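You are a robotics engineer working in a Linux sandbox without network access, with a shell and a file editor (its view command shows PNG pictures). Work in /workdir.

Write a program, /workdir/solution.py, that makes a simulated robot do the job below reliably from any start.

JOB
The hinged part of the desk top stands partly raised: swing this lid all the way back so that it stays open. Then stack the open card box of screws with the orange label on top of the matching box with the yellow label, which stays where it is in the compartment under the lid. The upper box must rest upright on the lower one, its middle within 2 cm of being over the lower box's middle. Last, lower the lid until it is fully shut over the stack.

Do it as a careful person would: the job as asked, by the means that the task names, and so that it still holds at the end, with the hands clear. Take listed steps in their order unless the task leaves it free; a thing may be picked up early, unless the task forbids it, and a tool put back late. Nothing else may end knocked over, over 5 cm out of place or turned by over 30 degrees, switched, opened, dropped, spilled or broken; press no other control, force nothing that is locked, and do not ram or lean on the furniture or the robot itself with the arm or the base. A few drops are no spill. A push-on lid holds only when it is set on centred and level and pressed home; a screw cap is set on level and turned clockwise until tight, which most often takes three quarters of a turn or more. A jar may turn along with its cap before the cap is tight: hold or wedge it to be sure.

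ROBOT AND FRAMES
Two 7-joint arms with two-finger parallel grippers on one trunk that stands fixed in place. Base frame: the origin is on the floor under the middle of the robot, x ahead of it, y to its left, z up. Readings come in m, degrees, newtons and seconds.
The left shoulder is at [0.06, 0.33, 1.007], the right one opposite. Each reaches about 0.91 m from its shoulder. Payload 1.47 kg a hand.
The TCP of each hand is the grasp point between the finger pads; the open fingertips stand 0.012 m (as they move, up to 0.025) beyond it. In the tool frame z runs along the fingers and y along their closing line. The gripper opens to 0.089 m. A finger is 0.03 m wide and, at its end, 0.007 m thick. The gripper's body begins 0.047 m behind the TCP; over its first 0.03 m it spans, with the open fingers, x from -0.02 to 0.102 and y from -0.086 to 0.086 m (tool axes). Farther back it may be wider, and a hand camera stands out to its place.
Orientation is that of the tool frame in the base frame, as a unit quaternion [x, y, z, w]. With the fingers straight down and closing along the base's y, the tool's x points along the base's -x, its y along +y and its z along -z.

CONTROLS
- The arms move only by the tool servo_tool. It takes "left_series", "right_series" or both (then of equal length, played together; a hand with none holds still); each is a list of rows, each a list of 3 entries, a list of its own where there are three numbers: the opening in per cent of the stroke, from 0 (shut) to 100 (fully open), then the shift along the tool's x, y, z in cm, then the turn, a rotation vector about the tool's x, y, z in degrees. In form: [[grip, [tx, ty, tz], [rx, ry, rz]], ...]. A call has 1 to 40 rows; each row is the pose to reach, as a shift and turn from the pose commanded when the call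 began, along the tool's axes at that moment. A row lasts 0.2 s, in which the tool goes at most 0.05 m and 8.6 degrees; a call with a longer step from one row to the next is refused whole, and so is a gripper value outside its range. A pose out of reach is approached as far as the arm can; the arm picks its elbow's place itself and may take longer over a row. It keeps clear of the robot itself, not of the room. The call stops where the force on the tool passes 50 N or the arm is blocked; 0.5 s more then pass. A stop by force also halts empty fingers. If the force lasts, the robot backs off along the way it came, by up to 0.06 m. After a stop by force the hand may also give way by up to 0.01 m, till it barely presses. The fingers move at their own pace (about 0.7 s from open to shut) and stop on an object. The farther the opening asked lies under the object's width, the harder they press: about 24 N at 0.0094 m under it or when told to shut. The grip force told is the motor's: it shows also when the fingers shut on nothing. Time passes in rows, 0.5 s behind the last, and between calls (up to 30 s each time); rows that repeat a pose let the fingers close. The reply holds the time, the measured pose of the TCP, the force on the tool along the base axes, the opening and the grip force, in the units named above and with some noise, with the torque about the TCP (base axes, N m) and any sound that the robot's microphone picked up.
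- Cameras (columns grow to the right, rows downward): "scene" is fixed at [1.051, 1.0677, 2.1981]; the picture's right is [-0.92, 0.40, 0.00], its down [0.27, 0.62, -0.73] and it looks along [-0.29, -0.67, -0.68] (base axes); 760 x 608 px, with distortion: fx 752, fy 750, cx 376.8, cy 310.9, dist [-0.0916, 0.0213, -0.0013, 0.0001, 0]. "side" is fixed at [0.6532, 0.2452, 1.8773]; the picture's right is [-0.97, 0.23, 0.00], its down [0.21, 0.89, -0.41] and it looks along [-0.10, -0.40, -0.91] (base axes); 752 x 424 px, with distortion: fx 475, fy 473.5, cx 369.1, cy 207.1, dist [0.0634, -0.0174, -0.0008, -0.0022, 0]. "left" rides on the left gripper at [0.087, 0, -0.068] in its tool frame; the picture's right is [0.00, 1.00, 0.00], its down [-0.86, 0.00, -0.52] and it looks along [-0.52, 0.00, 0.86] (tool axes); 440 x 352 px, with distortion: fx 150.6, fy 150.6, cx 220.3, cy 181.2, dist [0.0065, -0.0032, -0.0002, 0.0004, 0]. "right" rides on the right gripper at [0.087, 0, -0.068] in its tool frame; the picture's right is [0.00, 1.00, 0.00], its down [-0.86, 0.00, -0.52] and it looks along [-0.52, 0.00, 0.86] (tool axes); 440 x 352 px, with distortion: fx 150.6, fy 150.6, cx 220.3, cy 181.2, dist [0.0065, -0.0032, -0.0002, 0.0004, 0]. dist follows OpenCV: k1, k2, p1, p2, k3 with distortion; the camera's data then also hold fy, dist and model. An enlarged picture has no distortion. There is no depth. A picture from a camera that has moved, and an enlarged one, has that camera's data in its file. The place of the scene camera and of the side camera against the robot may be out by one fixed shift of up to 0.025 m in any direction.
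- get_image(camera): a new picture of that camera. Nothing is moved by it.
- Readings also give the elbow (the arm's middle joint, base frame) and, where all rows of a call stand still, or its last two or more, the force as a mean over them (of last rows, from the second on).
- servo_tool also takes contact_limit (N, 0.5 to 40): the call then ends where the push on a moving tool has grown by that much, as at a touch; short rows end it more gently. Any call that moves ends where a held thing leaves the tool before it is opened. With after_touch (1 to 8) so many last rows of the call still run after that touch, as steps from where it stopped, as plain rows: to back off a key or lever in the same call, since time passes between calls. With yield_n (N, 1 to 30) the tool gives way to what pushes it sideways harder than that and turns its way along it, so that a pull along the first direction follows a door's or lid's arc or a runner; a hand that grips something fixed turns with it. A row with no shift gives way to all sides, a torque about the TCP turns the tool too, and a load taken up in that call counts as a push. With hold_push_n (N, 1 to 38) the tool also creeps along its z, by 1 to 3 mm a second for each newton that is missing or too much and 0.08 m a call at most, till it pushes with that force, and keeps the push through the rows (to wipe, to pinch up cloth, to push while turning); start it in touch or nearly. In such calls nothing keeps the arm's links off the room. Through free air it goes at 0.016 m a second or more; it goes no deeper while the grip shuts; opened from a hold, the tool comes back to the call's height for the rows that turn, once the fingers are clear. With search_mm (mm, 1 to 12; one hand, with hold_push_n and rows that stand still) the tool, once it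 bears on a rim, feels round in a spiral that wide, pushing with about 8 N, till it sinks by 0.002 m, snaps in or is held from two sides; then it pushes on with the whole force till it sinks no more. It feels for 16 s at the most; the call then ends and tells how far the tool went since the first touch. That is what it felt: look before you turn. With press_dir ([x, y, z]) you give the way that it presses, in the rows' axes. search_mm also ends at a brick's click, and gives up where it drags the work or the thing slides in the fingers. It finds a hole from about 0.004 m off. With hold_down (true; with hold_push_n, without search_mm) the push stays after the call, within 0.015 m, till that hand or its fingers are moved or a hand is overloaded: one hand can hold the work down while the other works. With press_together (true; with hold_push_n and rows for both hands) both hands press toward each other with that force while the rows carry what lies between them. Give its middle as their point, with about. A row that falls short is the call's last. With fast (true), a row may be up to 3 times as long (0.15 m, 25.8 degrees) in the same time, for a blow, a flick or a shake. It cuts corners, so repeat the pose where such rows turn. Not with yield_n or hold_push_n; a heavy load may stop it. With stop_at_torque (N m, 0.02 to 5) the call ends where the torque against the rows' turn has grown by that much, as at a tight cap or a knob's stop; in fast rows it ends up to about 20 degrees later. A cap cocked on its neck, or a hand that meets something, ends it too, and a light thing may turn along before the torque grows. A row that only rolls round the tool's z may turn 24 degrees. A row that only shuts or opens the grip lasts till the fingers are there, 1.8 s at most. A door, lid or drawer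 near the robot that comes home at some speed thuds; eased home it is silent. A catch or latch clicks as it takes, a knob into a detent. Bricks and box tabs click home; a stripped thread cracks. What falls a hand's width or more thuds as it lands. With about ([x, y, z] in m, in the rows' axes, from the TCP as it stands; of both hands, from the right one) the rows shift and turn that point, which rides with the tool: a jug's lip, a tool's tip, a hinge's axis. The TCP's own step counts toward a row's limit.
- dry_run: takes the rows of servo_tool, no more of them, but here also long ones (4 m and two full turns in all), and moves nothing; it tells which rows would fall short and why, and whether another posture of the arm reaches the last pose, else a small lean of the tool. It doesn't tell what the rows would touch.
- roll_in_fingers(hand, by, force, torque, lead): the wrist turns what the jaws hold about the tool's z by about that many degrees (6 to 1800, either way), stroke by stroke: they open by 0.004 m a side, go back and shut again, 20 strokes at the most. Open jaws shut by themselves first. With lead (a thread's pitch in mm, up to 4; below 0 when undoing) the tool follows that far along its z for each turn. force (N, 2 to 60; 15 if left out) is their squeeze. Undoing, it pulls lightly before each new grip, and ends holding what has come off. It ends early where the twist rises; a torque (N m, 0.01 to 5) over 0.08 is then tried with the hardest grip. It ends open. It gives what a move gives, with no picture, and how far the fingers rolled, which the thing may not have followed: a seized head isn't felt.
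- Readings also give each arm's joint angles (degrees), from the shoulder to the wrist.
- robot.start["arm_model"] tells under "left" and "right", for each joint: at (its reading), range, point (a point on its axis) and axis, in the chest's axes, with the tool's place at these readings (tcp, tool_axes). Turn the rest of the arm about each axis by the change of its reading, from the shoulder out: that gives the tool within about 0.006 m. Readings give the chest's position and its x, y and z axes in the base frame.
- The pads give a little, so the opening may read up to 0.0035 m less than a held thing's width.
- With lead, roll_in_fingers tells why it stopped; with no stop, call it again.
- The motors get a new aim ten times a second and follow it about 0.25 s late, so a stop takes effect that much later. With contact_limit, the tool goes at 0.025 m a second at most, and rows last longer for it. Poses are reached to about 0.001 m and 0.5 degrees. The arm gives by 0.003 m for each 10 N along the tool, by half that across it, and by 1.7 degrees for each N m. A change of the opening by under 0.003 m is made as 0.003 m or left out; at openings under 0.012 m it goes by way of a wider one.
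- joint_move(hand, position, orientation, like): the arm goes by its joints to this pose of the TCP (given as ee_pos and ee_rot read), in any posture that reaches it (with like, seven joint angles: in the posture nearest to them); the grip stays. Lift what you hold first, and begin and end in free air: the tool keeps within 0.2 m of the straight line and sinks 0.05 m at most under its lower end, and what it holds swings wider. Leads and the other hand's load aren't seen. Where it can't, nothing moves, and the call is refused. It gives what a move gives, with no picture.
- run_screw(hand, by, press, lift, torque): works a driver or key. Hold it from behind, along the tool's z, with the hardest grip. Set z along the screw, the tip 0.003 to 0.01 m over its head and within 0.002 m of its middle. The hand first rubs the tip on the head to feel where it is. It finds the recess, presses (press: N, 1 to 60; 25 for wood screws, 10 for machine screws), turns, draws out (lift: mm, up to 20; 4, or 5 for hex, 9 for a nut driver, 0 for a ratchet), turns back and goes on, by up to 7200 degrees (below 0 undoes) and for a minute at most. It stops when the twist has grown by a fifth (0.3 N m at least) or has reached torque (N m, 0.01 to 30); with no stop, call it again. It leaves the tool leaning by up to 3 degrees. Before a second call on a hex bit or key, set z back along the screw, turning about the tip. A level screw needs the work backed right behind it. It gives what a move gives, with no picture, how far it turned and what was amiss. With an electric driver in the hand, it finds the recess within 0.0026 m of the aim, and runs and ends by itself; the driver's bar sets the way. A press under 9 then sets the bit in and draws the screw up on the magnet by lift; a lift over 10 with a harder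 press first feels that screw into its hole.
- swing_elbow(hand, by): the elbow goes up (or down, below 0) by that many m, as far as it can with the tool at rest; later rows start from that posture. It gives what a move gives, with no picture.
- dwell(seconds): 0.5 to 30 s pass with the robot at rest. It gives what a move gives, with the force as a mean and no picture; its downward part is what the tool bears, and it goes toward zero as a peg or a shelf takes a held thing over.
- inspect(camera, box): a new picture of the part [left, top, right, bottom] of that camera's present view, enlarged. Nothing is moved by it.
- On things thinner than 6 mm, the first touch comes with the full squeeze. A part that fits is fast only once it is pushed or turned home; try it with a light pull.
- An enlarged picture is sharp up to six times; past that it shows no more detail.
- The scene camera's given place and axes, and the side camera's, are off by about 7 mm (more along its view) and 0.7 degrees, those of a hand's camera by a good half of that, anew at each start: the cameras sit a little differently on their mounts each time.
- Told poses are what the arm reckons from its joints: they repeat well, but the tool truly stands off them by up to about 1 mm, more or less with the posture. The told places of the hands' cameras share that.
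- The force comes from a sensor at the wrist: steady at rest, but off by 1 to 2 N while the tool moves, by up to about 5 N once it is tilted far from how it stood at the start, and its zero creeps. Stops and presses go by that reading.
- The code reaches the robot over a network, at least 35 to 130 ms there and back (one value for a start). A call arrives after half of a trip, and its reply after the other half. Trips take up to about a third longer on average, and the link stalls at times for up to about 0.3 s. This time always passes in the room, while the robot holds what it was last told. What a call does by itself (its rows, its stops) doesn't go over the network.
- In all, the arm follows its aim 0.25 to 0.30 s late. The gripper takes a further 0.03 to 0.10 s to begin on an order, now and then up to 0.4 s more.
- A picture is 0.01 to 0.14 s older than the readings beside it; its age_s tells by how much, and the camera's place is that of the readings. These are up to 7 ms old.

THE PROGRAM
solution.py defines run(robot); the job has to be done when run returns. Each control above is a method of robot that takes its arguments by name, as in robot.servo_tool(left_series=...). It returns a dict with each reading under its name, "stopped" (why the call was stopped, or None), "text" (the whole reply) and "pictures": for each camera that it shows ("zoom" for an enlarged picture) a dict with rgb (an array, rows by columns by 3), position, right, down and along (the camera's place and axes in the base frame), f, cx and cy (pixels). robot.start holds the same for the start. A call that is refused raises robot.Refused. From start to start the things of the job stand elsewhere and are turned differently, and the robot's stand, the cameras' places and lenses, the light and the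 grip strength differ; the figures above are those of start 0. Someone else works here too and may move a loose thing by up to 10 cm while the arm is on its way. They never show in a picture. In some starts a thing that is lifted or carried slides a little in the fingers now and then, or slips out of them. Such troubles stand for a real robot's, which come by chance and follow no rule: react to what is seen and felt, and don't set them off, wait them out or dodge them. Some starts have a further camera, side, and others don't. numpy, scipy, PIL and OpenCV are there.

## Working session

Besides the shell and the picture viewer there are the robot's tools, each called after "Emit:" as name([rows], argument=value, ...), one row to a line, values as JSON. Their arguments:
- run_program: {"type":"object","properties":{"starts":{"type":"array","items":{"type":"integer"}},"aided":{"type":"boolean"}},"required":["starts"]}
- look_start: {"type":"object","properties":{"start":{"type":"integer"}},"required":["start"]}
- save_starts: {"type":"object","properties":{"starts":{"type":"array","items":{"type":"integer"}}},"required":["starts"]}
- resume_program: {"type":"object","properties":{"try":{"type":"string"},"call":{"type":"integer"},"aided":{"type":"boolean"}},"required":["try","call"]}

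Start 0 reads:
time: 0.0
left_ee_pos: [0.4337, 0.3292, 1.2292]
left_ee_rot: [0.001, 1.0, 0.001, 0.0]
left_wrist_force: [0.0, 0.0, 0.0]
left_wrist_torque: [0.0, 0.0, 0.0]
left_gripper_width: 0.0888
left_gripper_force: 0.1
left_joint angles: [98.6, -40.0, -52.1, 82.2, -35.8, 119.7, -145.7]
left_elbow: [0.1259, 0.4861, 1.2519]
right_ee_pos: [0.2519, -0.1986, 1.322]
right_ee_rot: [0.0, 1.0, -0.001, -0.001]
right_wrist_force: [0.0, 0.0, 0.0]
right_wrist_torque: [0.0, 0.0, 0.0]
right_gripper_width: 0.0888
right_gripper_force: 0.0
right_joint angles: [53.3, -23.5, -9.5, 74.8, -4.9, 128.4, -138.4]
right_elbow: [0.026, -0.391, 1.296]
chest position: [0.0, 0.0, 1.007]
chest axes: [[1.0, -0.0002, 0.0], [0.0002, 1.0, 0.0], [0.0, 0.0, 1.0]]
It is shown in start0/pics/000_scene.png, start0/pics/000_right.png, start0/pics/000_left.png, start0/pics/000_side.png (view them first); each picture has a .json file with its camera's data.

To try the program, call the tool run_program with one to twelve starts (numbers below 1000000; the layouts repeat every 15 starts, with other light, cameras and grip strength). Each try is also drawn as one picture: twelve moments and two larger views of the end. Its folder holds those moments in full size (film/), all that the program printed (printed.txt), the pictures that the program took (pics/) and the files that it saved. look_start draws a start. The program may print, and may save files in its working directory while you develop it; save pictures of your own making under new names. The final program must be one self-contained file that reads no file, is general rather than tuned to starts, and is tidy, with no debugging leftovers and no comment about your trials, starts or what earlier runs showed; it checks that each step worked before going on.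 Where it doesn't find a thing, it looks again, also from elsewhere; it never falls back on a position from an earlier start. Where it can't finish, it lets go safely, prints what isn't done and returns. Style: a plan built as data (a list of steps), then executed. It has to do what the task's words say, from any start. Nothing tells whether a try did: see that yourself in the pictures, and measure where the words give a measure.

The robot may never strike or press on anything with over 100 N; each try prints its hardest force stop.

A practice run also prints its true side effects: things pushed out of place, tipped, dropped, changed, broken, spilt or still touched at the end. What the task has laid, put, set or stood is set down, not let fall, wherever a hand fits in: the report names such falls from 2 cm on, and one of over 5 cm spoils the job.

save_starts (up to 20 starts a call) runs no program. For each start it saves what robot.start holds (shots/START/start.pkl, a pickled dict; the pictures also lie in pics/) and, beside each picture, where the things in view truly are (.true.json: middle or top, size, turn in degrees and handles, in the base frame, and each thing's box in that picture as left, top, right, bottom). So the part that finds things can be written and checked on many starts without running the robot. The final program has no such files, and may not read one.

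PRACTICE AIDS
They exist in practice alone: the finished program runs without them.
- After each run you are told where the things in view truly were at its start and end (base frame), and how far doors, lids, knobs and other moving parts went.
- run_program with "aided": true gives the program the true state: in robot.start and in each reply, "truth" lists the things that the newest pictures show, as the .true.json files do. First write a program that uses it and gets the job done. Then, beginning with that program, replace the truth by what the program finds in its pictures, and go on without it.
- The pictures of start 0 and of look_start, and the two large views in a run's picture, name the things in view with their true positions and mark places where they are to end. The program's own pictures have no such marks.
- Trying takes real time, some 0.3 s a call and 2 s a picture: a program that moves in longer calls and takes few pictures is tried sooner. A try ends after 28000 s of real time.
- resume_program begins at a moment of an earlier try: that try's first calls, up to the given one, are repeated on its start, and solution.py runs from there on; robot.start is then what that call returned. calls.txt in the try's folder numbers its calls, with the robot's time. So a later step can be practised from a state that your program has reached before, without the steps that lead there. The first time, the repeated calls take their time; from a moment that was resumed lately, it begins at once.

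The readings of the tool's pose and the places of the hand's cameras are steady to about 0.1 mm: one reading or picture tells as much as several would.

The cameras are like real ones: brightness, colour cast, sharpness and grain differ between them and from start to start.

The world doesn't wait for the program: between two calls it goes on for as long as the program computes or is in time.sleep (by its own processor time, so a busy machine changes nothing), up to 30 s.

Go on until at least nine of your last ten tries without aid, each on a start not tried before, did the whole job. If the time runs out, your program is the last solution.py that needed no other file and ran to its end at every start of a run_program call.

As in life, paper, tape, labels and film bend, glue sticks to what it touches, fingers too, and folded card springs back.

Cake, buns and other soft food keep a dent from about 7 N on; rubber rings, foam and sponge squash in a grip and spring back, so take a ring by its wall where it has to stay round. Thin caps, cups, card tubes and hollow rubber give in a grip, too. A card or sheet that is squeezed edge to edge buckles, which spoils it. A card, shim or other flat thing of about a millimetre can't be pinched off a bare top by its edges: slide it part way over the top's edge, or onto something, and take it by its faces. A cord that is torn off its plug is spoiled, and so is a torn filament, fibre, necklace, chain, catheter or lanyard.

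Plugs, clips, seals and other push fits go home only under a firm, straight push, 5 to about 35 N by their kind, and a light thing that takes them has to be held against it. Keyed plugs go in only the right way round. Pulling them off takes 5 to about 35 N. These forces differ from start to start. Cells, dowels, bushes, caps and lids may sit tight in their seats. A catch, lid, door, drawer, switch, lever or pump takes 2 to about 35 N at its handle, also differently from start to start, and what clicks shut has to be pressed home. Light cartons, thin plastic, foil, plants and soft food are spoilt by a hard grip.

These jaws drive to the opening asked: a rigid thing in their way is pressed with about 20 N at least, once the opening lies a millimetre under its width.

```bash
cd /workdir; ls -laR . | head -60; cat start0/pics/*.json; nproc; free -g; python3 -c "import cv2, scipy, numpy; print(cv2.__version__, scipy.__version__, numpy.__version__)"; pip list 2>/dev/null | head -80
```

```text
.:
total 16
drwxr-xr-x  4 agent agent 4096 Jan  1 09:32 .
drwxr-xr-x 22 root  root  4096 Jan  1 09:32 ..
drwxr-xr-x  2 agent agent 4096 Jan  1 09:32 pics
drwxr-xr-x  3 agent agent 4096 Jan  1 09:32 start0

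./pics:
total 8
drwxr-xr-x 2 agent agent 4096 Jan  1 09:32 .
drwxr-xr-x 4 agent agent 4096 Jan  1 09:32 ..

./start0:
total 12
drwxr-xr-x 3 agent agent 4096 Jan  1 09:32 .
drwxr-xr-x 4 agent agent 4096 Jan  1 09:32 ..
drwxr-xr-x 2 agent agent 4096 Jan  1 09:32 pics

./start0/pics:
total 1500
drwxr-xr-x 2 agent agent   4096 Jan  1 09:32 .
drwxr-xr-x 3 agent agent   4096 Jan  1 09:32 ..
-rw-r--r-- 1 agent agent    273 Jan  1  1970 000_left.json
-rw-r--r-- 1 agent agent 223328 Jan  1  1970 000_left.png
-rw-r--r-- 1 agent agent    277 Jan  1  1970 000_right.json
-rw-r--r-- 1 agent agent 221928 Jan  1  1970 000_right.png
-rw-r--r-- 1 agent agent    276 Jan  1  1970 000_scene.json
-rw-r--r-- 1 agent agent 601515 Jan  1  1970 000_scene.png
-rw-r--r-- 1 agent agent    277 Jan  1  1970 000_side.json
-rw-r--r-- 1 agent agent 458095 Jan  1  1970 000_side.png
{"position": [0.3479, 0.329, 1.2974], "right": [0.0011, 1.0, 0.0011], "down": [0.8563, -0.0015, 0.5164], "along": [0.5164, 0.0002, -0.8563], "f": 150.6, "cx": 220.3, "cy": 181.2, "fy": 150.6, "dist": [0.0065, -0.0032, -0.0002, 0.0004, 0], "model": "radial", "age_s": 0.044}{"position": [0.1663, -0.1976, 1.3896], "right": [-0.0017, 1.0, -0.0028], "down": [0.8571, 0.0029, 0.5152], "along": [0.5152, -0.0015, -0.8571], "f": 150.6, "cx": 220.3, "cy": 181.2, "fy": 150.6, "dist": [0.0065, -0.0032, -0.0002, 0.0004, 0], "model": "radial", "age_s": 0.023}{"position": [1.051, 1.0677, 2.1981], "right": [-0.9163, 0.4004, 0.0], "down": [0.2717, 0.6218, -0.7345], "along": [-0.2941, -0.6731, -0.6786], "f": 752.0, "cx": 376.8, "cy": 310.9, "fy": 750.0, "dist": [-0.0916, 0.0213, -0.0013, 0.0001, 0], "model": "radial", "age_s": 0.072}{"position": [0.6532, 0.2452, 1.8773], "right": [-0.9721, 0.2344, 0.0], "down": [0.2135, 0.8854, -0.413], "along":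 [-0.0968, -0.4014, -0.9108], "f": 475.0, "cx": 369.1, "cy": 207.1, "fy": 473.5, "dist": [0.0634, -0.0174, -0.0008, -0.0022, 0], "model": "radial", "age_s": 0.064}2
               total        used        free      shared  buff/cache   available
Mem:               3           0           3           0           0           3
Swap:              0           0           0
4.12.0 1.16.1 2.3.5
```

View /workdir/start0/pics/000_scene.png

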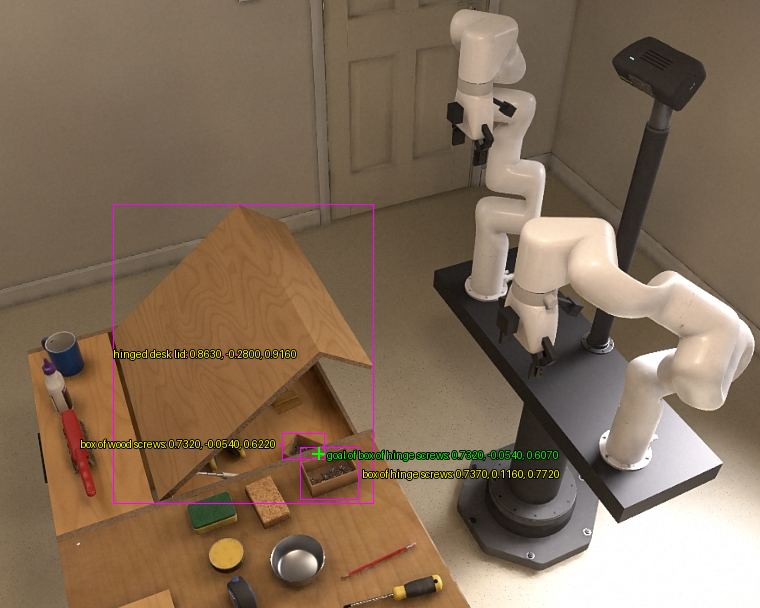

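View /workdir/start0/pics/000_side.png

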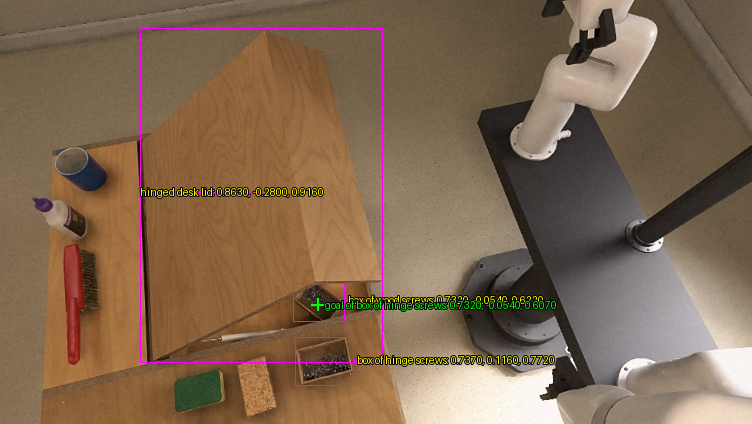

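View /workdir/start0/pics/000_left.png

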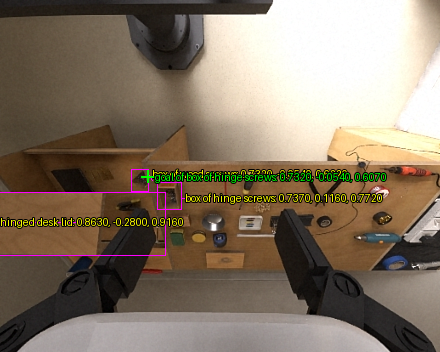

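View /workdir/start0/pics/000_right.png

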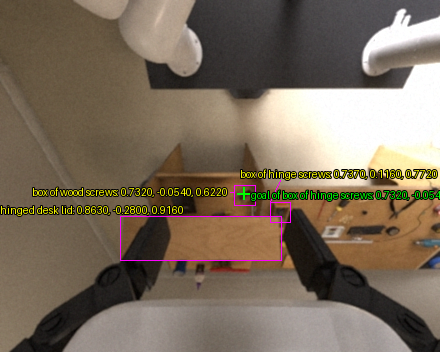

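Emit:
save_starts(starts=[0,1,2,3,4,5,6,7,8,9,10,11,12,13,14])

```text
shots/0: start.pkl, pics/000_scene.true.json, pics/000_right.true.json, pics/000_left.true.json, pics/000_side.true.json
shots/1: start.pkl, pics/000_scene.true.json, pics/000_right.true.json, pics/000_left.true.json, pics/000_side.true.json
shots/2: start.pkl, pics/000_scene.true.json, pics/000_right.true.json, pics/000_left.true.json, pics/000_side.true.json
shots/3: start.pkl, pics/000_scene.true.json, pics/000_right.true.json, pics/000_left.true.json, pics/000_side.true.json
shots/4: start.pkl, pics/000_scene.true.json, pics/000_right.true.json, pics/000_left.true.json, pics/000_side.true.json
shots/5: start.pkl, pics/000_scene.true.json, pics/000_right.true.json, pics/000_left.true.json, pics/000_side.true.json
shots/6: start.pkl, pics/000_scene.true.json, pics/000_right.true.json, pics/000_left.true.json, pics/000_side.true.json
shots/7: start.pkl, pics/000_scene.true.json, pics/000_right.true.json, pics/000_left.true.json, pics/000_side.true.json
shots/8: start.pkl, pics/000_scene.true.json, pics/000_right.true.json, pics/000_left.true.json, pics/000_side.true.json
shots/9: start.pkl, pics/000_scene.true.json, pics/000_right.true.json, pics/000_left.true.json, pics/000_side.true.json
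shots/10: start.pkl, pics/000_scene.true.json, pics/000_right.true.json, pics/000_left.true.json, pics/000_side.true.json
shots/11: start.pkl, pics/000_scene.true.json, pics/000_right.true.json, pics/000_left.true.json, pics/000_side.true.json
shots/12: start.pkl, pics/000_scene.true.json, pics/000_right.true.json, pics/000_left.true.json, pics/000_side.true.json
shots/13: start.pkl, pics/000_scene.true.json, pics/000_right.true.json, pics/000_left.true.json, pics/000_side.true.json
shots/14: start.pkl, pics/000_scene.true.json, pics/000_right.true.json, pics/000_left.true.json, pics/000_side.true.json
```

```bash
cd /workdir; ls -R shots/0 shots/1; cat shots/0/pics/000_scene.true.json; echo; python3 -c "
import pickle, numpy as np
s=pickle.load(open('shots/0/start.pkl','rb'))
for k,v in s.items():
    if k=='pictures':
        for c,p in v.items(): print(c,{a:(b if a!='rgb' else b.shape) for a,b in p.items()})
    else: print(k,':',v)
"
```

```text
shots/0:
pics
start.pkl

shots/0/pics:
000_left.json
000_left.png
000_left.true.json
000_right.json
000_right.png
000_right.true.json
000_scene.json
000_scene.png
000_scene.true.json
000_side.json
000_side.png
000_side.true.json

shots/1:
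pics
start.pkl

shots/1/pics:
000_left.json
000_left.png
000_left.true.json
000_right.json
000_right.png
000_right.true.json
000_scene.json
000_scene.png
000_scene.true.json
000_side.json
000_side.png
000_side.true.json
{"time_s": 0.0, "things": [{"name": "hinged desk lid", "centre": [0.863, -0.28, 0.916], "handles": [[0.59, -0.28, 0.966]], "moves": "turns", "axis": [0.0, 1.0, 0.0], "pivot": [1.103, -0.1, 0.731], "now": 38.0, "shut_open": [0.0, 80.0], "box": [113, 204, 373, 503]}, {"name": "box of hinge screws", "centre": [0.737, 0.116, 0.772], "size": [0.072, 0.112, 0.045], "yaw": -90.0, "tilt": 0, "foot_top_z": [0.75, 0.795], "box": [300, 447, 358, 499]}, {"name": "box of wood screws", "centre": [0.732, -0.054, 0.622], "size": [0.072, 0.112, 0.045], "yaw": 40.0, "tilt": 0, "foot_top_z": [0.6, 0.645], "box": [282, 433, 324, 459]}]}
stopped : None
text : time: 0.0
left_ee_pos: [0.4337, 0.3292, 1.2292]
left_ee_rot: [0.001, 1.0, 0.001, 0.0]
left_wrist_force: [0.0, 0.0, 0.0]
left_wrist_torque: [0.0, 0.0, 0.0]
left_gripper_width: 0.0888
left_gripper_force: 0.1
left_joint angles: [98.6, -40.0, -52.1, 82.2, -35.8, 119.7, -145.7]
left_elbow: [0.1259, 0.4861, 1.2519]
right_ee_pos: [0.2519, -0.1986, 1.322]
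right_ee_rot: [0.0, 1.0, -0.001, -0.001]
right_wrist_force: [0.0, 0.0, 0.0]
right_wrist_torque: [0.0, 0.0, 0.0]
right_gripper_width: 0.0888
right_gripper_force: 0.0
right_joint angles: [53.3, -23.5, -9.5, 74.8, -4.9, 128.4, -138.4]
right_elbow: [0.026, -0.391, 1.296]
chest position: [0.0, 0.0, 1.007]
chest axes: [[1.0, -0.0002, 0.0], [0.0002, 1.0, 0.0], [0.0, 0.0, 1.0]]
time : 0.0
left_ee_pos : [0.4337, 0.3292, 1.2292]
left_ee_rot : [0.001, 1.0, 0.001, 0.0]
left_wrist_force : [0.0, 0.0, 0.0]
left_wrist_torque : [0.0, 0.0, 0.0]
left_gripper_width : 0.0888
left_gripper_force : 0.1
left_joint angles : [98.6, -40.0, -52.1, 82.2, -35.8, 119.7, -145.7]
left_elbow : [0.1259, 0.4861, 1.2519]
right_ee_pos : [0.2519, -0.1986, 1.322]
right_ee_rot : [0.0, 1.0, -0.001, -0.001]
right_wrist_force : [0.0, 0.0, 0.0]
right_wrist_torque : [0.0, 0.0, 0.0]
right_gripper_width : 0.0888
right_gripper_force : 0.0
right_joint angles : [53.3, -23.5, -9.5, 74.8, -4.9, 128.4, -138.4]
right_elbow : [0.026, -0.391, 1.296]
chest position : [0.0, 0.0, 1.007]
chest axes : [[1.0, -0.0002, 0.0], [0.0002, 1.0, 0.0], [0.0, 0.0, 1.0]]
scene {'position': array([1.051 , 1.0677, 2.1981]), 'right': array([-0.9163,  0.4004,  0.    ]), 'down': array([ 0.2717,  0.6218, -0.7345]), 'along': array([-0.2941, -0.6731, -0.6786]), 'f': 752.0, 'cx': 376.8, 'cy': 310.9, 'fy': 750.0, 'dist': array([-0.0916,  0.0213, -0.0013,  0.0001,  0.    ]), 'model': 'radial', 'age_s': 0.072, 'rgb': (608, 760, 3)}
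right {'position': array([ 0.1663, -0.1976,  1.3896]), 'right': array([-0.0017,  1.    , -0.0028]), 'down': array([0.8571, 0.0029, 0.5152]), 'along': array([ 0.5152, -0.0015, -0.8571]), 'f': 150.6, 'cx': 220.3, 'cy': 181.2, 'fy': 150.6, 'dist': array([ 0.0065, -0.0032, -0.0002,  0.0004,  0.    ]), 'model': 'radial', 'age_s': 0.023, 'rgb': (352, 440, 3)}
left {'position': array([0.3479, 0.329 , 1.2974]), 'right': array([0.0011, 1.    , 0.0011]), 'down': array([ 0.8563, -0.0015,  0.5164]), 'along': array([ 5.164e-01,  2.000e-04, -8.563e-01]), 'f': 150.6, 'cx': 220.3, 'cy': 181.2, 'fy': 150.6, 'dist': array([ 0.0065, -0.0032, -0.0002,  0.0004,  0.    ]), 'model': 'radial', 'age_s': 0.044, 'rgb': (352, 440, 3)}
side {'position': array([0.6532, 0.2452, 1.8773]), 'right': array([-0.9721,  0.2344,  0.    ]), 'down': array([ 0.2135,  0.8854, -0.413 ]), 'along': array([-0.0968, -0.4014, -0.9108]), 'f': 475.0, 'cx': 369.1, 'cy': 207.1, 'fy': 473.5, 'dist': array([ 0.0634, -0.0174, -0.0008, -0.0022,  0.    ]), 'model': 'radial', 'age_s': 0.064, 'rgb': (424, 752, 3)}
arm_model : {'left': {'at': [98.65, -40.0, -52.14, 82.21, -35.79, 119.69, -145.66], 'range': [[-175.0, 175.0], [-116.0, 118.0], [-175.0, 175.0], [-3.0, 181.0], [-175.0, 175.0], [-95.0, 178.0], [-175.0, 175.0]], 'point': [[0.06, 0.33, 0.0], [0.06, 0.33, 0.0], [0.0883, 0.5162, 0.2245], [0.1256, 0.4856, 0.2452], [0.3709, 0.372, 0.4693], [0.3709, 0.372, 0.4693], [0.4336, 0.3291, 0.3722]], 'axis': [[0.0, 0.0, -1.0], [0.9886, -0.1504, 0.0], [-0.0967, -0.6355, -0.7661], [0.6977, 0.5057, -0.5075], [-0.7164, 0.492, -0.4947], [0.5656, 0.8247, 0.001], [0.0, -0.0012, 1.0]], 'slides': [False, False, False, False, False, False, False], 'tcp': [0.4336, 0.3293, 0.2224], 'tool_axes': [[-1.0, 0.0018, 0.0], [0.0018, 1.0, 0.0012], [0.0, 0.0012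, -1.0]]}, 'right': {'at': [53.32, -23.45, -9.47, 74.85, -4.86, 128.37, -138.45], 'range': [[-175.0, 175.0], [-116.0, 118.0], [-175.0, 175.0], [-3.0, 181.0], [-175.0, 175.0], [-95.0, 178.0], [-175.0, 175.0]], 'point': [[0.06, -0.33, 0.0], [0.06, -0.33, 0.0], [-0.0097, -0.4235, 0.2688], [0.0256, -0.3906, 0.2894], [0.1953, -0.2484, 0.562], [0.1953, -0.2484, 0.562], [0.252, -0.1981, 0.4648]], 'axis': [[0.0, 0.0, 1.0], [-0.8019, 0.5974, 0.0], [-0.2378, -0.3192, 0.9174], [-0.7008, 0.7103, 0.0655], [0.587, 0.5221, 0.6187], [-0.664, 0.7478, -0.001], [-0.0013, -0.0025, -1.0]], 'slides': [False, False, False, False, False, False, False], 'tcp': [0.2518, -0.1985, 0.315], 'tool_axes': [[-1.0, -0.0009, 0.0013], [-0.0009, 1.0, -0.0025], [-0.0013, -0.0025, -1.0]]}}
```

```bash
cd /workdir; cat > show.py <<'E'
import pickle, json, glob, numpy as np, sys
for i in sorted(int(p.split('/')[1]) for p in glob.glob('shots/*')):
    s=pickle.load(open(f'shots/{i}/start.pkl','rb'))
    th={}
    for f in glob.glob(f'shots/{i}/pics/*.true.json'):
        for t in json.load(open(f))['things']:
            t.pop('box',None); th[t['name']]=t
    print(i, list(s['pictures']), s['left_ee_pos'], s['right_ee_pos'], s['chest position'], s['pictures']['scene']['position'], s['pictures'].get('side',{}).get('position'))
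    for t in th.values(): print('    ',t)
E
python3 show.py
python3 -c "
import cv2, numpy as np
ims=[cv2.imread(f'shots/{i}/pics/000_scene.png') for i in range(15)]
print([im.shape for im in ims])
for k in range(4):
    sub=[cv2.resize(im,(760,608)) for im in ims[4*k:4*k+4]]
    while len(sub)<4: sub.append(np.zeros_like(sub[0]))
    cv2.imwrite(f'/tmp/m{k}.png', np.vstack([np.hstack(sub[:2]),np.hstack(sub[2:])]))
"
```

```text
0 ['scene', 'right', 'left', 'side'] [0.4337, 0.3292, 1.2292] [0.2519, -0.1986, 1.322] [0.0, 0.0, 1.007] [1.051  1.0677 2.1981] [0.6532 0.2452 1.8773]
     {'name': 'hinged desk lid', 'centre': [0.863, -0.28, 0.916], 'handles': [[0.59, -0.28, 0.966]], 'moves': 'turns', 'axis': [0.0, 1.0, 0.0], 'pivot': [1.103, -0.1, 0.731], 'now': 38.0, 'shut_open': [0.0, 80.0]}
     {'name': 'box of hinge screws', 'centre': [0.737, 0.116, 0.772], 'size': [0.072, 0.112, 0.045], 'yaw': -90.0, 'tilt': 0, 'foot_top_z': [0.75, 0.795]}
     {'name': 'box of wood screws', 'centre': [0.732, -0.054, 0.622], 'size': [0.072, 0.112, 0.045], 'yaw': 40.0, 'tilt': 0, 'foot_top_z': [0.6, 0.645]}
1 ['scene', 'right', 'left', 'side'] [0.3167, 0.0475, 1.3226] [0.2734, -0.1665, 1.3225] [-0.0001, 0.0002, 1.0068] [0.4682 0.6187 1.604 ] [0.8872 1.0684 2.1404]
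     {'name': 'hinged desk lid', 'centre': [0.763, -0.18, 0.916], 'handles': [[0.49, -0.18, 0.966]], 'moves': 'turns', 'axis': [0.0, 1.0, 0.0], 'pivot': [1.003, 0.0, 0.731], 'now': 38.0, 'shut_open': [0.0, 80.0]}
     {'name': 'box of hinge screws', 'centre': [0.622, 0.183, 0.772], 'size': [0.072, 0.112, 0.045], 'yaw': -90.0, 'tilt': 0, 'foot_top_z': [0.75, 0.795]}
     {'name': 'box of wood screws', 'centre': [0.669, -0.067, 0.622], 'size': [0.072, 0.112, 0.045], 'yaw': 51.0, 'tilt': 0, 'foot_top_z': [0.6, 0.645]}
2 ['scene', 'right', 'left', 'side'] [0.3172, 0.0451, 1.3226] [0.2566, -0.1923, 1.3233] [-0.0001, 0.0001, 1.0071] [1.1165 0.5166 1.4897] [0.5395 0.2993 2.2151]
     {'name': 'hinged desk lid', 'centre': [0.813, -0.23, 0.916], 'handles': [[0.54, -0.23, 0.966]], 'moves': 'turns', 'axis': [0.0, 1.0, 0.0], 'pivot': [1.053, -0.05, 0.731], 'now': 38.0, 'shut_open': [0.0, 80.0]}
     {'name': 'box of hinge screws', 'centre': [0.637, 0.26, 0.772], 'size': [0.072, 0.112, 0.045], 'yaw': -90.0, 'tilt': 0, 'foot_top_z': [0.75, 0.795]}
     {'name': 'box of wood screws', 'centre': [0.618, -0.015, 0.622], 'size': [0.072, 0.112, 0.045], 'yaw': 139.0, 'tilt': 0, 'foot_top_z': [0.6, 0.645]}
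3 ['scene', 'right', 'left', 'side'] [0.319, 0.0291, 1.3223] [0.26, -0.1875, 1.3227] [-0.0001, -0.0001, 1.0072] [0.5941 1.4025 1.8448] [1.5669 0.951  1.845 ]
     {'name': 'hinged desk lid', 'centre': [0.813, -0.23, 0.916], 'handles': [[0.54, -0.23, 0.966]], 'moves': 'turns', 'axis': [0.0, 1.0, 0.0], 'pivot': [1.053, -0.05, 0.731], 'now': 38.0, 'shut_open': [0.0, 80.0]}
     {'name': 'box of hinge screws', 'centre': [0.609, 0.188, 0.772], 'size': [0.072, 0.112, 0.045], 'yaw': -90.0, 'tilt': 0, 'foot_top_z': [0.75, 0.795]}
     {'name': 'box of wood screws', 'centre': [0.669, -0.127, 0.622], 'size': [0.072, 0.112, 0.045], 'yaw': -61.0, 'tilt': 0, 'foot_top_z': [0.6, 0.645]}
4 ['scene', 'right', 'left', 'side'] [0.3095, 0.0832, 1.3226] [0.2519, -0.1979, 1.3226] [0.0, 0.0001, 1.0071] [0.5087 0.7106 1.6066] [0.9519 1.1581 2.1447]
     {'name': 'hinged desk lid', 'centre': [0.813, -0.23, 0.916], 'handles': [[0.54, -0.23, 0.966]], 'moves': 'turns', 'axis': [0.0, 1.0, 0.0], 'pivot': [1.053, -0.05, 0.731], 'now': 38.0, 'shut_open': [0.0, 80.0]}
     {'name': 'box of hinge screws', 'centre': [0.681, 0.27, 0.772], 'size': [0.072, 0.112, 0.045], 'yaw': -90.0, 'tilt': 0, 'foot_top_z': [0.75, 0.795]}
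     {'name': 'box of wood screws', 'centre': [0.746, -0.082, 0.622], 'size': [0.072, 0.112, 0.045], 'yaw': -44.0, 'tilt': 0, 'foot_top_z': [0.6, 0.645]}
5 ['scene', 'right', 'left', 'side'] [0.2988, 0.1155, 1.3223] [0.282, -0.1519, 1.3223] [-0.0001, 0.0001, 1.0068] [1.1204 0.6288 1.4363] [0.6055 0.356  1.8536]
     {'name': 'hinged desk lid', 'centre': [0.813, -0.13, 0.916], 'handles': [[0.54, -0.13, 0.966]], 'moves': 'turns', 'axis': [0.0, 1.0, 0.0], 'pivot': [1.053, 0.05, 0.731], 'now': 38.0, 'shut_open': [0.0, 80.0]}
     {'name': 'box of hinge screws', 'centre': [0.637, 0.32, 0.772], 'size': [0.072, 0.112, 0.045], 'yaw': -90.0, 'tilt': 0, 'foot_top_z': [0.75, 0.795]}
     {'name': 'box of wood screws', 'centre': [0.698, 0.091, 0.622], 'size': [0.072, 0.112, 0.045], 'yaw': 70.0, 'tilt': 0, 'foot_top_z': [0.6, 0.645]}
6 ['scene', 'right', 'left', 'side'] [0.3161, 0.0523, 1.3224] [0.2533, -0.1978, 1.3223] [-0.0, 0.0001, 1.0071] [0.3844 0.4655 1.708 ] [1.9936 1.1575 2.0017]
     {'name': 'hinged desk lid', 'centre': [0.813, -0.23, 0.916], 'handles': [[0.54, -0.23, 0.966]], 'moves': 'turns', 'axis': [0.0, 1.0, 0.0], 'pivot': [1.053, -0.05, 0.731], 'now': 38.0, 'shut_open': [0.0, 80.0]}
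     {'name': 'box of hinge screws', 'centre': [0.631, 0.131, 0.772], 'size': [0.072, 0.112, 0.045], 'yaw': -90.0, 'tilt': 0, 'foot_top_z': [0.75, 0.795]}
     {'name': 'box of wood screws', 'centre': [0.722, -0.03, 0.622], 'size': [0.072, 0.112, 0.045], 'yaw': -71.0, 'tilt': 0, 'foot_top_z': [0.6, 0.645]}
7 ['scene', 'right', 'left', 'side'] [0.3057, 0.0931, 1.3225] [0.2777, -0.159, 1.3221] [0.0001, 0.0002, 1.0071] [ 0.1533 -0.5063  1.5517] [1.0981 1.1679 2.0388]
     {'name': 'hinged desk lid', 'centre': [0.763, -0.18, 0.916], 'handles': [[0.49, -0.18, 0.966]], 'moves': 'turns', 'axis': [0.0, 1.0, 0.0], 'pivot': [1.003, 0.0, 0.731], 'now': 38.0, 'shut_open': [0.0, 80.0]}
     {'name': 'box of hinge screws', 'centre': [0.544, 0.311, 0.772], 'size': [0.072, 0.112, 0.045], 'yaw': -90.0, 'tilt': 0, 'foot_top_z': [0.75, 0.795]}
     {'name': 'box of wood screws', 'centre': [0.602, -0.061, 0.622], 'size': [0.072, 0.112, 0.045], 'yaw': -101.0, 'tilt': 0, 'foot_top_z': [0.6, 0.645]}
8 ['scene', 'right', 'left', 'side'] [0.3119, 0.0721, 1.3227] [0.2691, -0.174, 1.3223] [0.0001, 0.0001, 1.0071] [0.5181 0.7395 1.4759] [1.2805 1.5449 2.194 ]
     {'name': 'hinged desk lid', 'centre': [0.713, -0.13, 0.916], 'handles': [[0.44, -0.13, 0.966]], 'moves': 'turns', 'axis': [0.0, 1.0, 0.0], 'pivot': [0.953, 0.05, 0.731], 'now': 38.0, 'shut_open': [0.0, 80.0]}
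     {'name': 'box of hinge screws', 'centre': [0.503, 0.232, 0.772], 'size': [0.072, 0.112, 0.045], 'yaw': -90.0, 'tilt': 0, 'foot_top_z': [0.75, 0.795]}
     {'name': 'box of wood screws', 'centre': [0.601, -0.016, 0.622], 'size': [0.072, 0.112, 0.045], 'yaw': -167.0, 'tilt': 0, 'foot_top_z': [0.6, 0.645]}
9 ['scene', 'right', 'left', 'side'] [0.4339, 0.3295, 1.2293] [0.2264, -0.227, 1.3224] [0.0001, 0.0, 1.007] [0.6829 0.9444 1.8605] [0.6337 0.3997 2.2032]
     {'name': 'hinged desk lid', 'centre': [0.813, -0.28, 0.916], 'handles': [[0.54, -0.28, 0.966]], 'moves': 'turns', 'axis': [0.0, 1.0, 0.0], 'pivot': [1.053, -0.1, 0.731], 'now': 38.0, 'shut_open': [0.0, 80.0]}
     {'name': 'box of hinge screws', 'centre': [0.633, 0.17, 0.772], 'size': [0.072, 0.112, 0.045], 'yaw': -90.0, 'tilt': 0, 'foot_top_z': [0.75, 0.795]}
     {'name': 'box of wood screws', 'centre': [0.613, -0.117, 0.622], 'size': [0.072, 0.112, 0.045], 'yaw': -158.0, 'tilt': 0, 'foot_top_z': [0.6, 0.645]}
10 ['scene', 'right', 'left', 'side'] [0.3159, 0.0539, 1.3223] [0.2776, -0.1583, 1.3225] [-0.0001, -0.0, 1.0068] [1.1133 0.5749 1.4984] [0.3322 0.6387 1.6331]
     {'name': 'hinged desk lid', 'centre': [0.863, -0.18, 0.916], 'handles': [[0.59, -0.18, 0.966]], 'moves': 'turns', 'axis': [0.0, 1.0, 0.0], 'pivot': [1.103, 0.0, 0.731], 'now': 38.0, 'shut_open': [0.0, 80.0]}
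     {'name': 'box of hinge screws', 'centre': [0.645, 0.236, 0.772], 'size': [0.072, 0.112, 0.045], 'yaw': -90.0, 'tilt': 0, 'foot_top_z': [0.75, 0.795]}
     {'name': 'box of wood screws', 'centre': [0.819, -0.033, 0.622], 'size': [0.072, 0.112, 0.045], 'yaw': 24.0, 'tilt': 0, 'foot_top_z': [0.6, 0.645]}
11 ['scene', 'right', 'left', 'side'] [0.3166, 0.049, 1.3227] [0.2551, -0.1935, 1.3226] [-0.0001, -0.0, 1.007] [0.9958 0.6    1.5851] [0.622  0.4905 2.1848]
     {'name': 'hinged desk lid', 'centre': [0.813, -0.23, 0.916], 'handles': [[0.54, -0.23, 0.966]], 'moves': 'turns', 'axis': [0.0, 1.0, 0.0], 'pivot': [1.053, -0.05, 0.731], 'now': 38.0, 'shut_open': [0.0, 80.0]}
     {'name': 'box of hinge screws', 'centre': [0.693, 0.327, 0.772], 'size': [0.072, 0.112, 0.045], 'yaw': -90.0, 'tilt': 0, 'foot_top_z': [0.75, 0.795]}
     {'name': 'box of wood screws', 'centre': [0.632, -0.012, 0.622], 'size': [0.072, 0.112, 0.045], 'yaw': 99.0, 'tilt': 0, 'foot_top_z': [0.6, 0.645]}
12 ['scene', 'right', 'left', 'side'] [0.3116, 0.0745, 1.3228] [0.2423, -0.2099, 1.3229] [0.0, -0.0, 1.007] [0.8429 0.5159 1.6606] [0.5003 0.3901 2.1852]
     {'name': 'hinged desk lid', 'centre': [0.763, -0.23, 0.916], 'handles': [[0.49, -0.23, 0.966]], 'moves': 'turns', 'axis': [0.0, 1.0, 0.0], 'pivot': [1.003, -0.05, 0.731], 'now': 38.0, 'shut_open': [0.0, 80.0]}
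     {'name': 'box of hinge screws', 'centre': [0.587, 0.269, 0.772], 'size': [0.072, 0.112, 0.045], 'yaw': -90.0, 'tilt': 0, 'foot_top_z': [0.75, 0.795]}
     {'name': 'box of wood screws', 'centre': [0.557, -0.034, 0.622], 'size': [0.072, 0.112, 0.045], 'yaw': -162.0, 'tilt': 0, 'foot_top_z': [0.6, 0.645]}
13 ['scene', 'right', 'left', 'side'] [0.3098, 0.0822, 1.3226] [0.282, -0.1527, 1.3227] [-0.0, 0.0, 1.007] [0.897  0.8303 1.8014] [0.2658 0.7297 1.953 ]
     {'name': 'hinged desk lid', 'centre': [0.763, -0.18, 0.916], 'handles': [[0.49, -0.18, 0.966]], 'moves': 'turns', 'axis': [0.0, 1.0, 0.0], 'pivot': [1.003, 0.0, 0.731], 'now': 38.0, 'shut_open': [0.0, 80.0]}
     {'name': 'box of hinge screws', 'centre': [0.546, 0.224, 0.772], 'size': [0.072, 0.112, 0.045], 'yaw': -90.0, 'tilt': 0, 'foot_top_z': [0.75, 0.795]}
     {'name': 'box of wood screws', 'centre': [0.604, -0.065, 0.622], 'size': [0.072, 0.112, 0.045], 'yaw': 78.0, 'tilt': 0, 'foot_top_z': [0.6, 0.645]}
14 ['scene', 'right', 'left', 'side'] [0.3191, 0.0218, 1.3212] [0.2225, -0.2307, 1.3227] [0.0, 0.0, 1.007] [0.4424 1.0469 1.7088] [0.9941 0.5635 1.5085]
     {'name': 'hinged desk lid', 'centre': [0.763, -0.28, 0.916], 'handles': [[0.49, -0.28, 0.966]], 'moves': 'turns', 'axis': [0.0, 1.0, 0.0], 'pivot': [1.003, -0.1, 0.731], 'now': 38.0, 'shut_open': [0.0, 80.0]}
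     {'name': 'box of hinge screws', 'centre': [0.575, 0.241, 0.772], 'size': [0.072, 0.112, 0.045], 'yaw': -90.0, 'tilt': 0, 'foot_top_z': [0.75, 0.795]}
     {'name': 'box of wood screws', 'centre': [0.698, -0.182, 0.622], 'size': [0.072, 0.112, 0.045], 'yaw': 75.0, 'tilt': 0, 'foot_top_z': [0.6, 0.645]}
[(608, 760, 3), (608, 760, 3), (608, 760, 3), (608, 760, 3), (608, 760, 3), (608, 760, 3), (608, 760, 3), (608, 760, 3), (608, 760, 3), (608, 760, 3), (608, 760, 3), (608, 760, 3), (608, 760, 3), (608, 760, 3), (608, 760, 3)]
```

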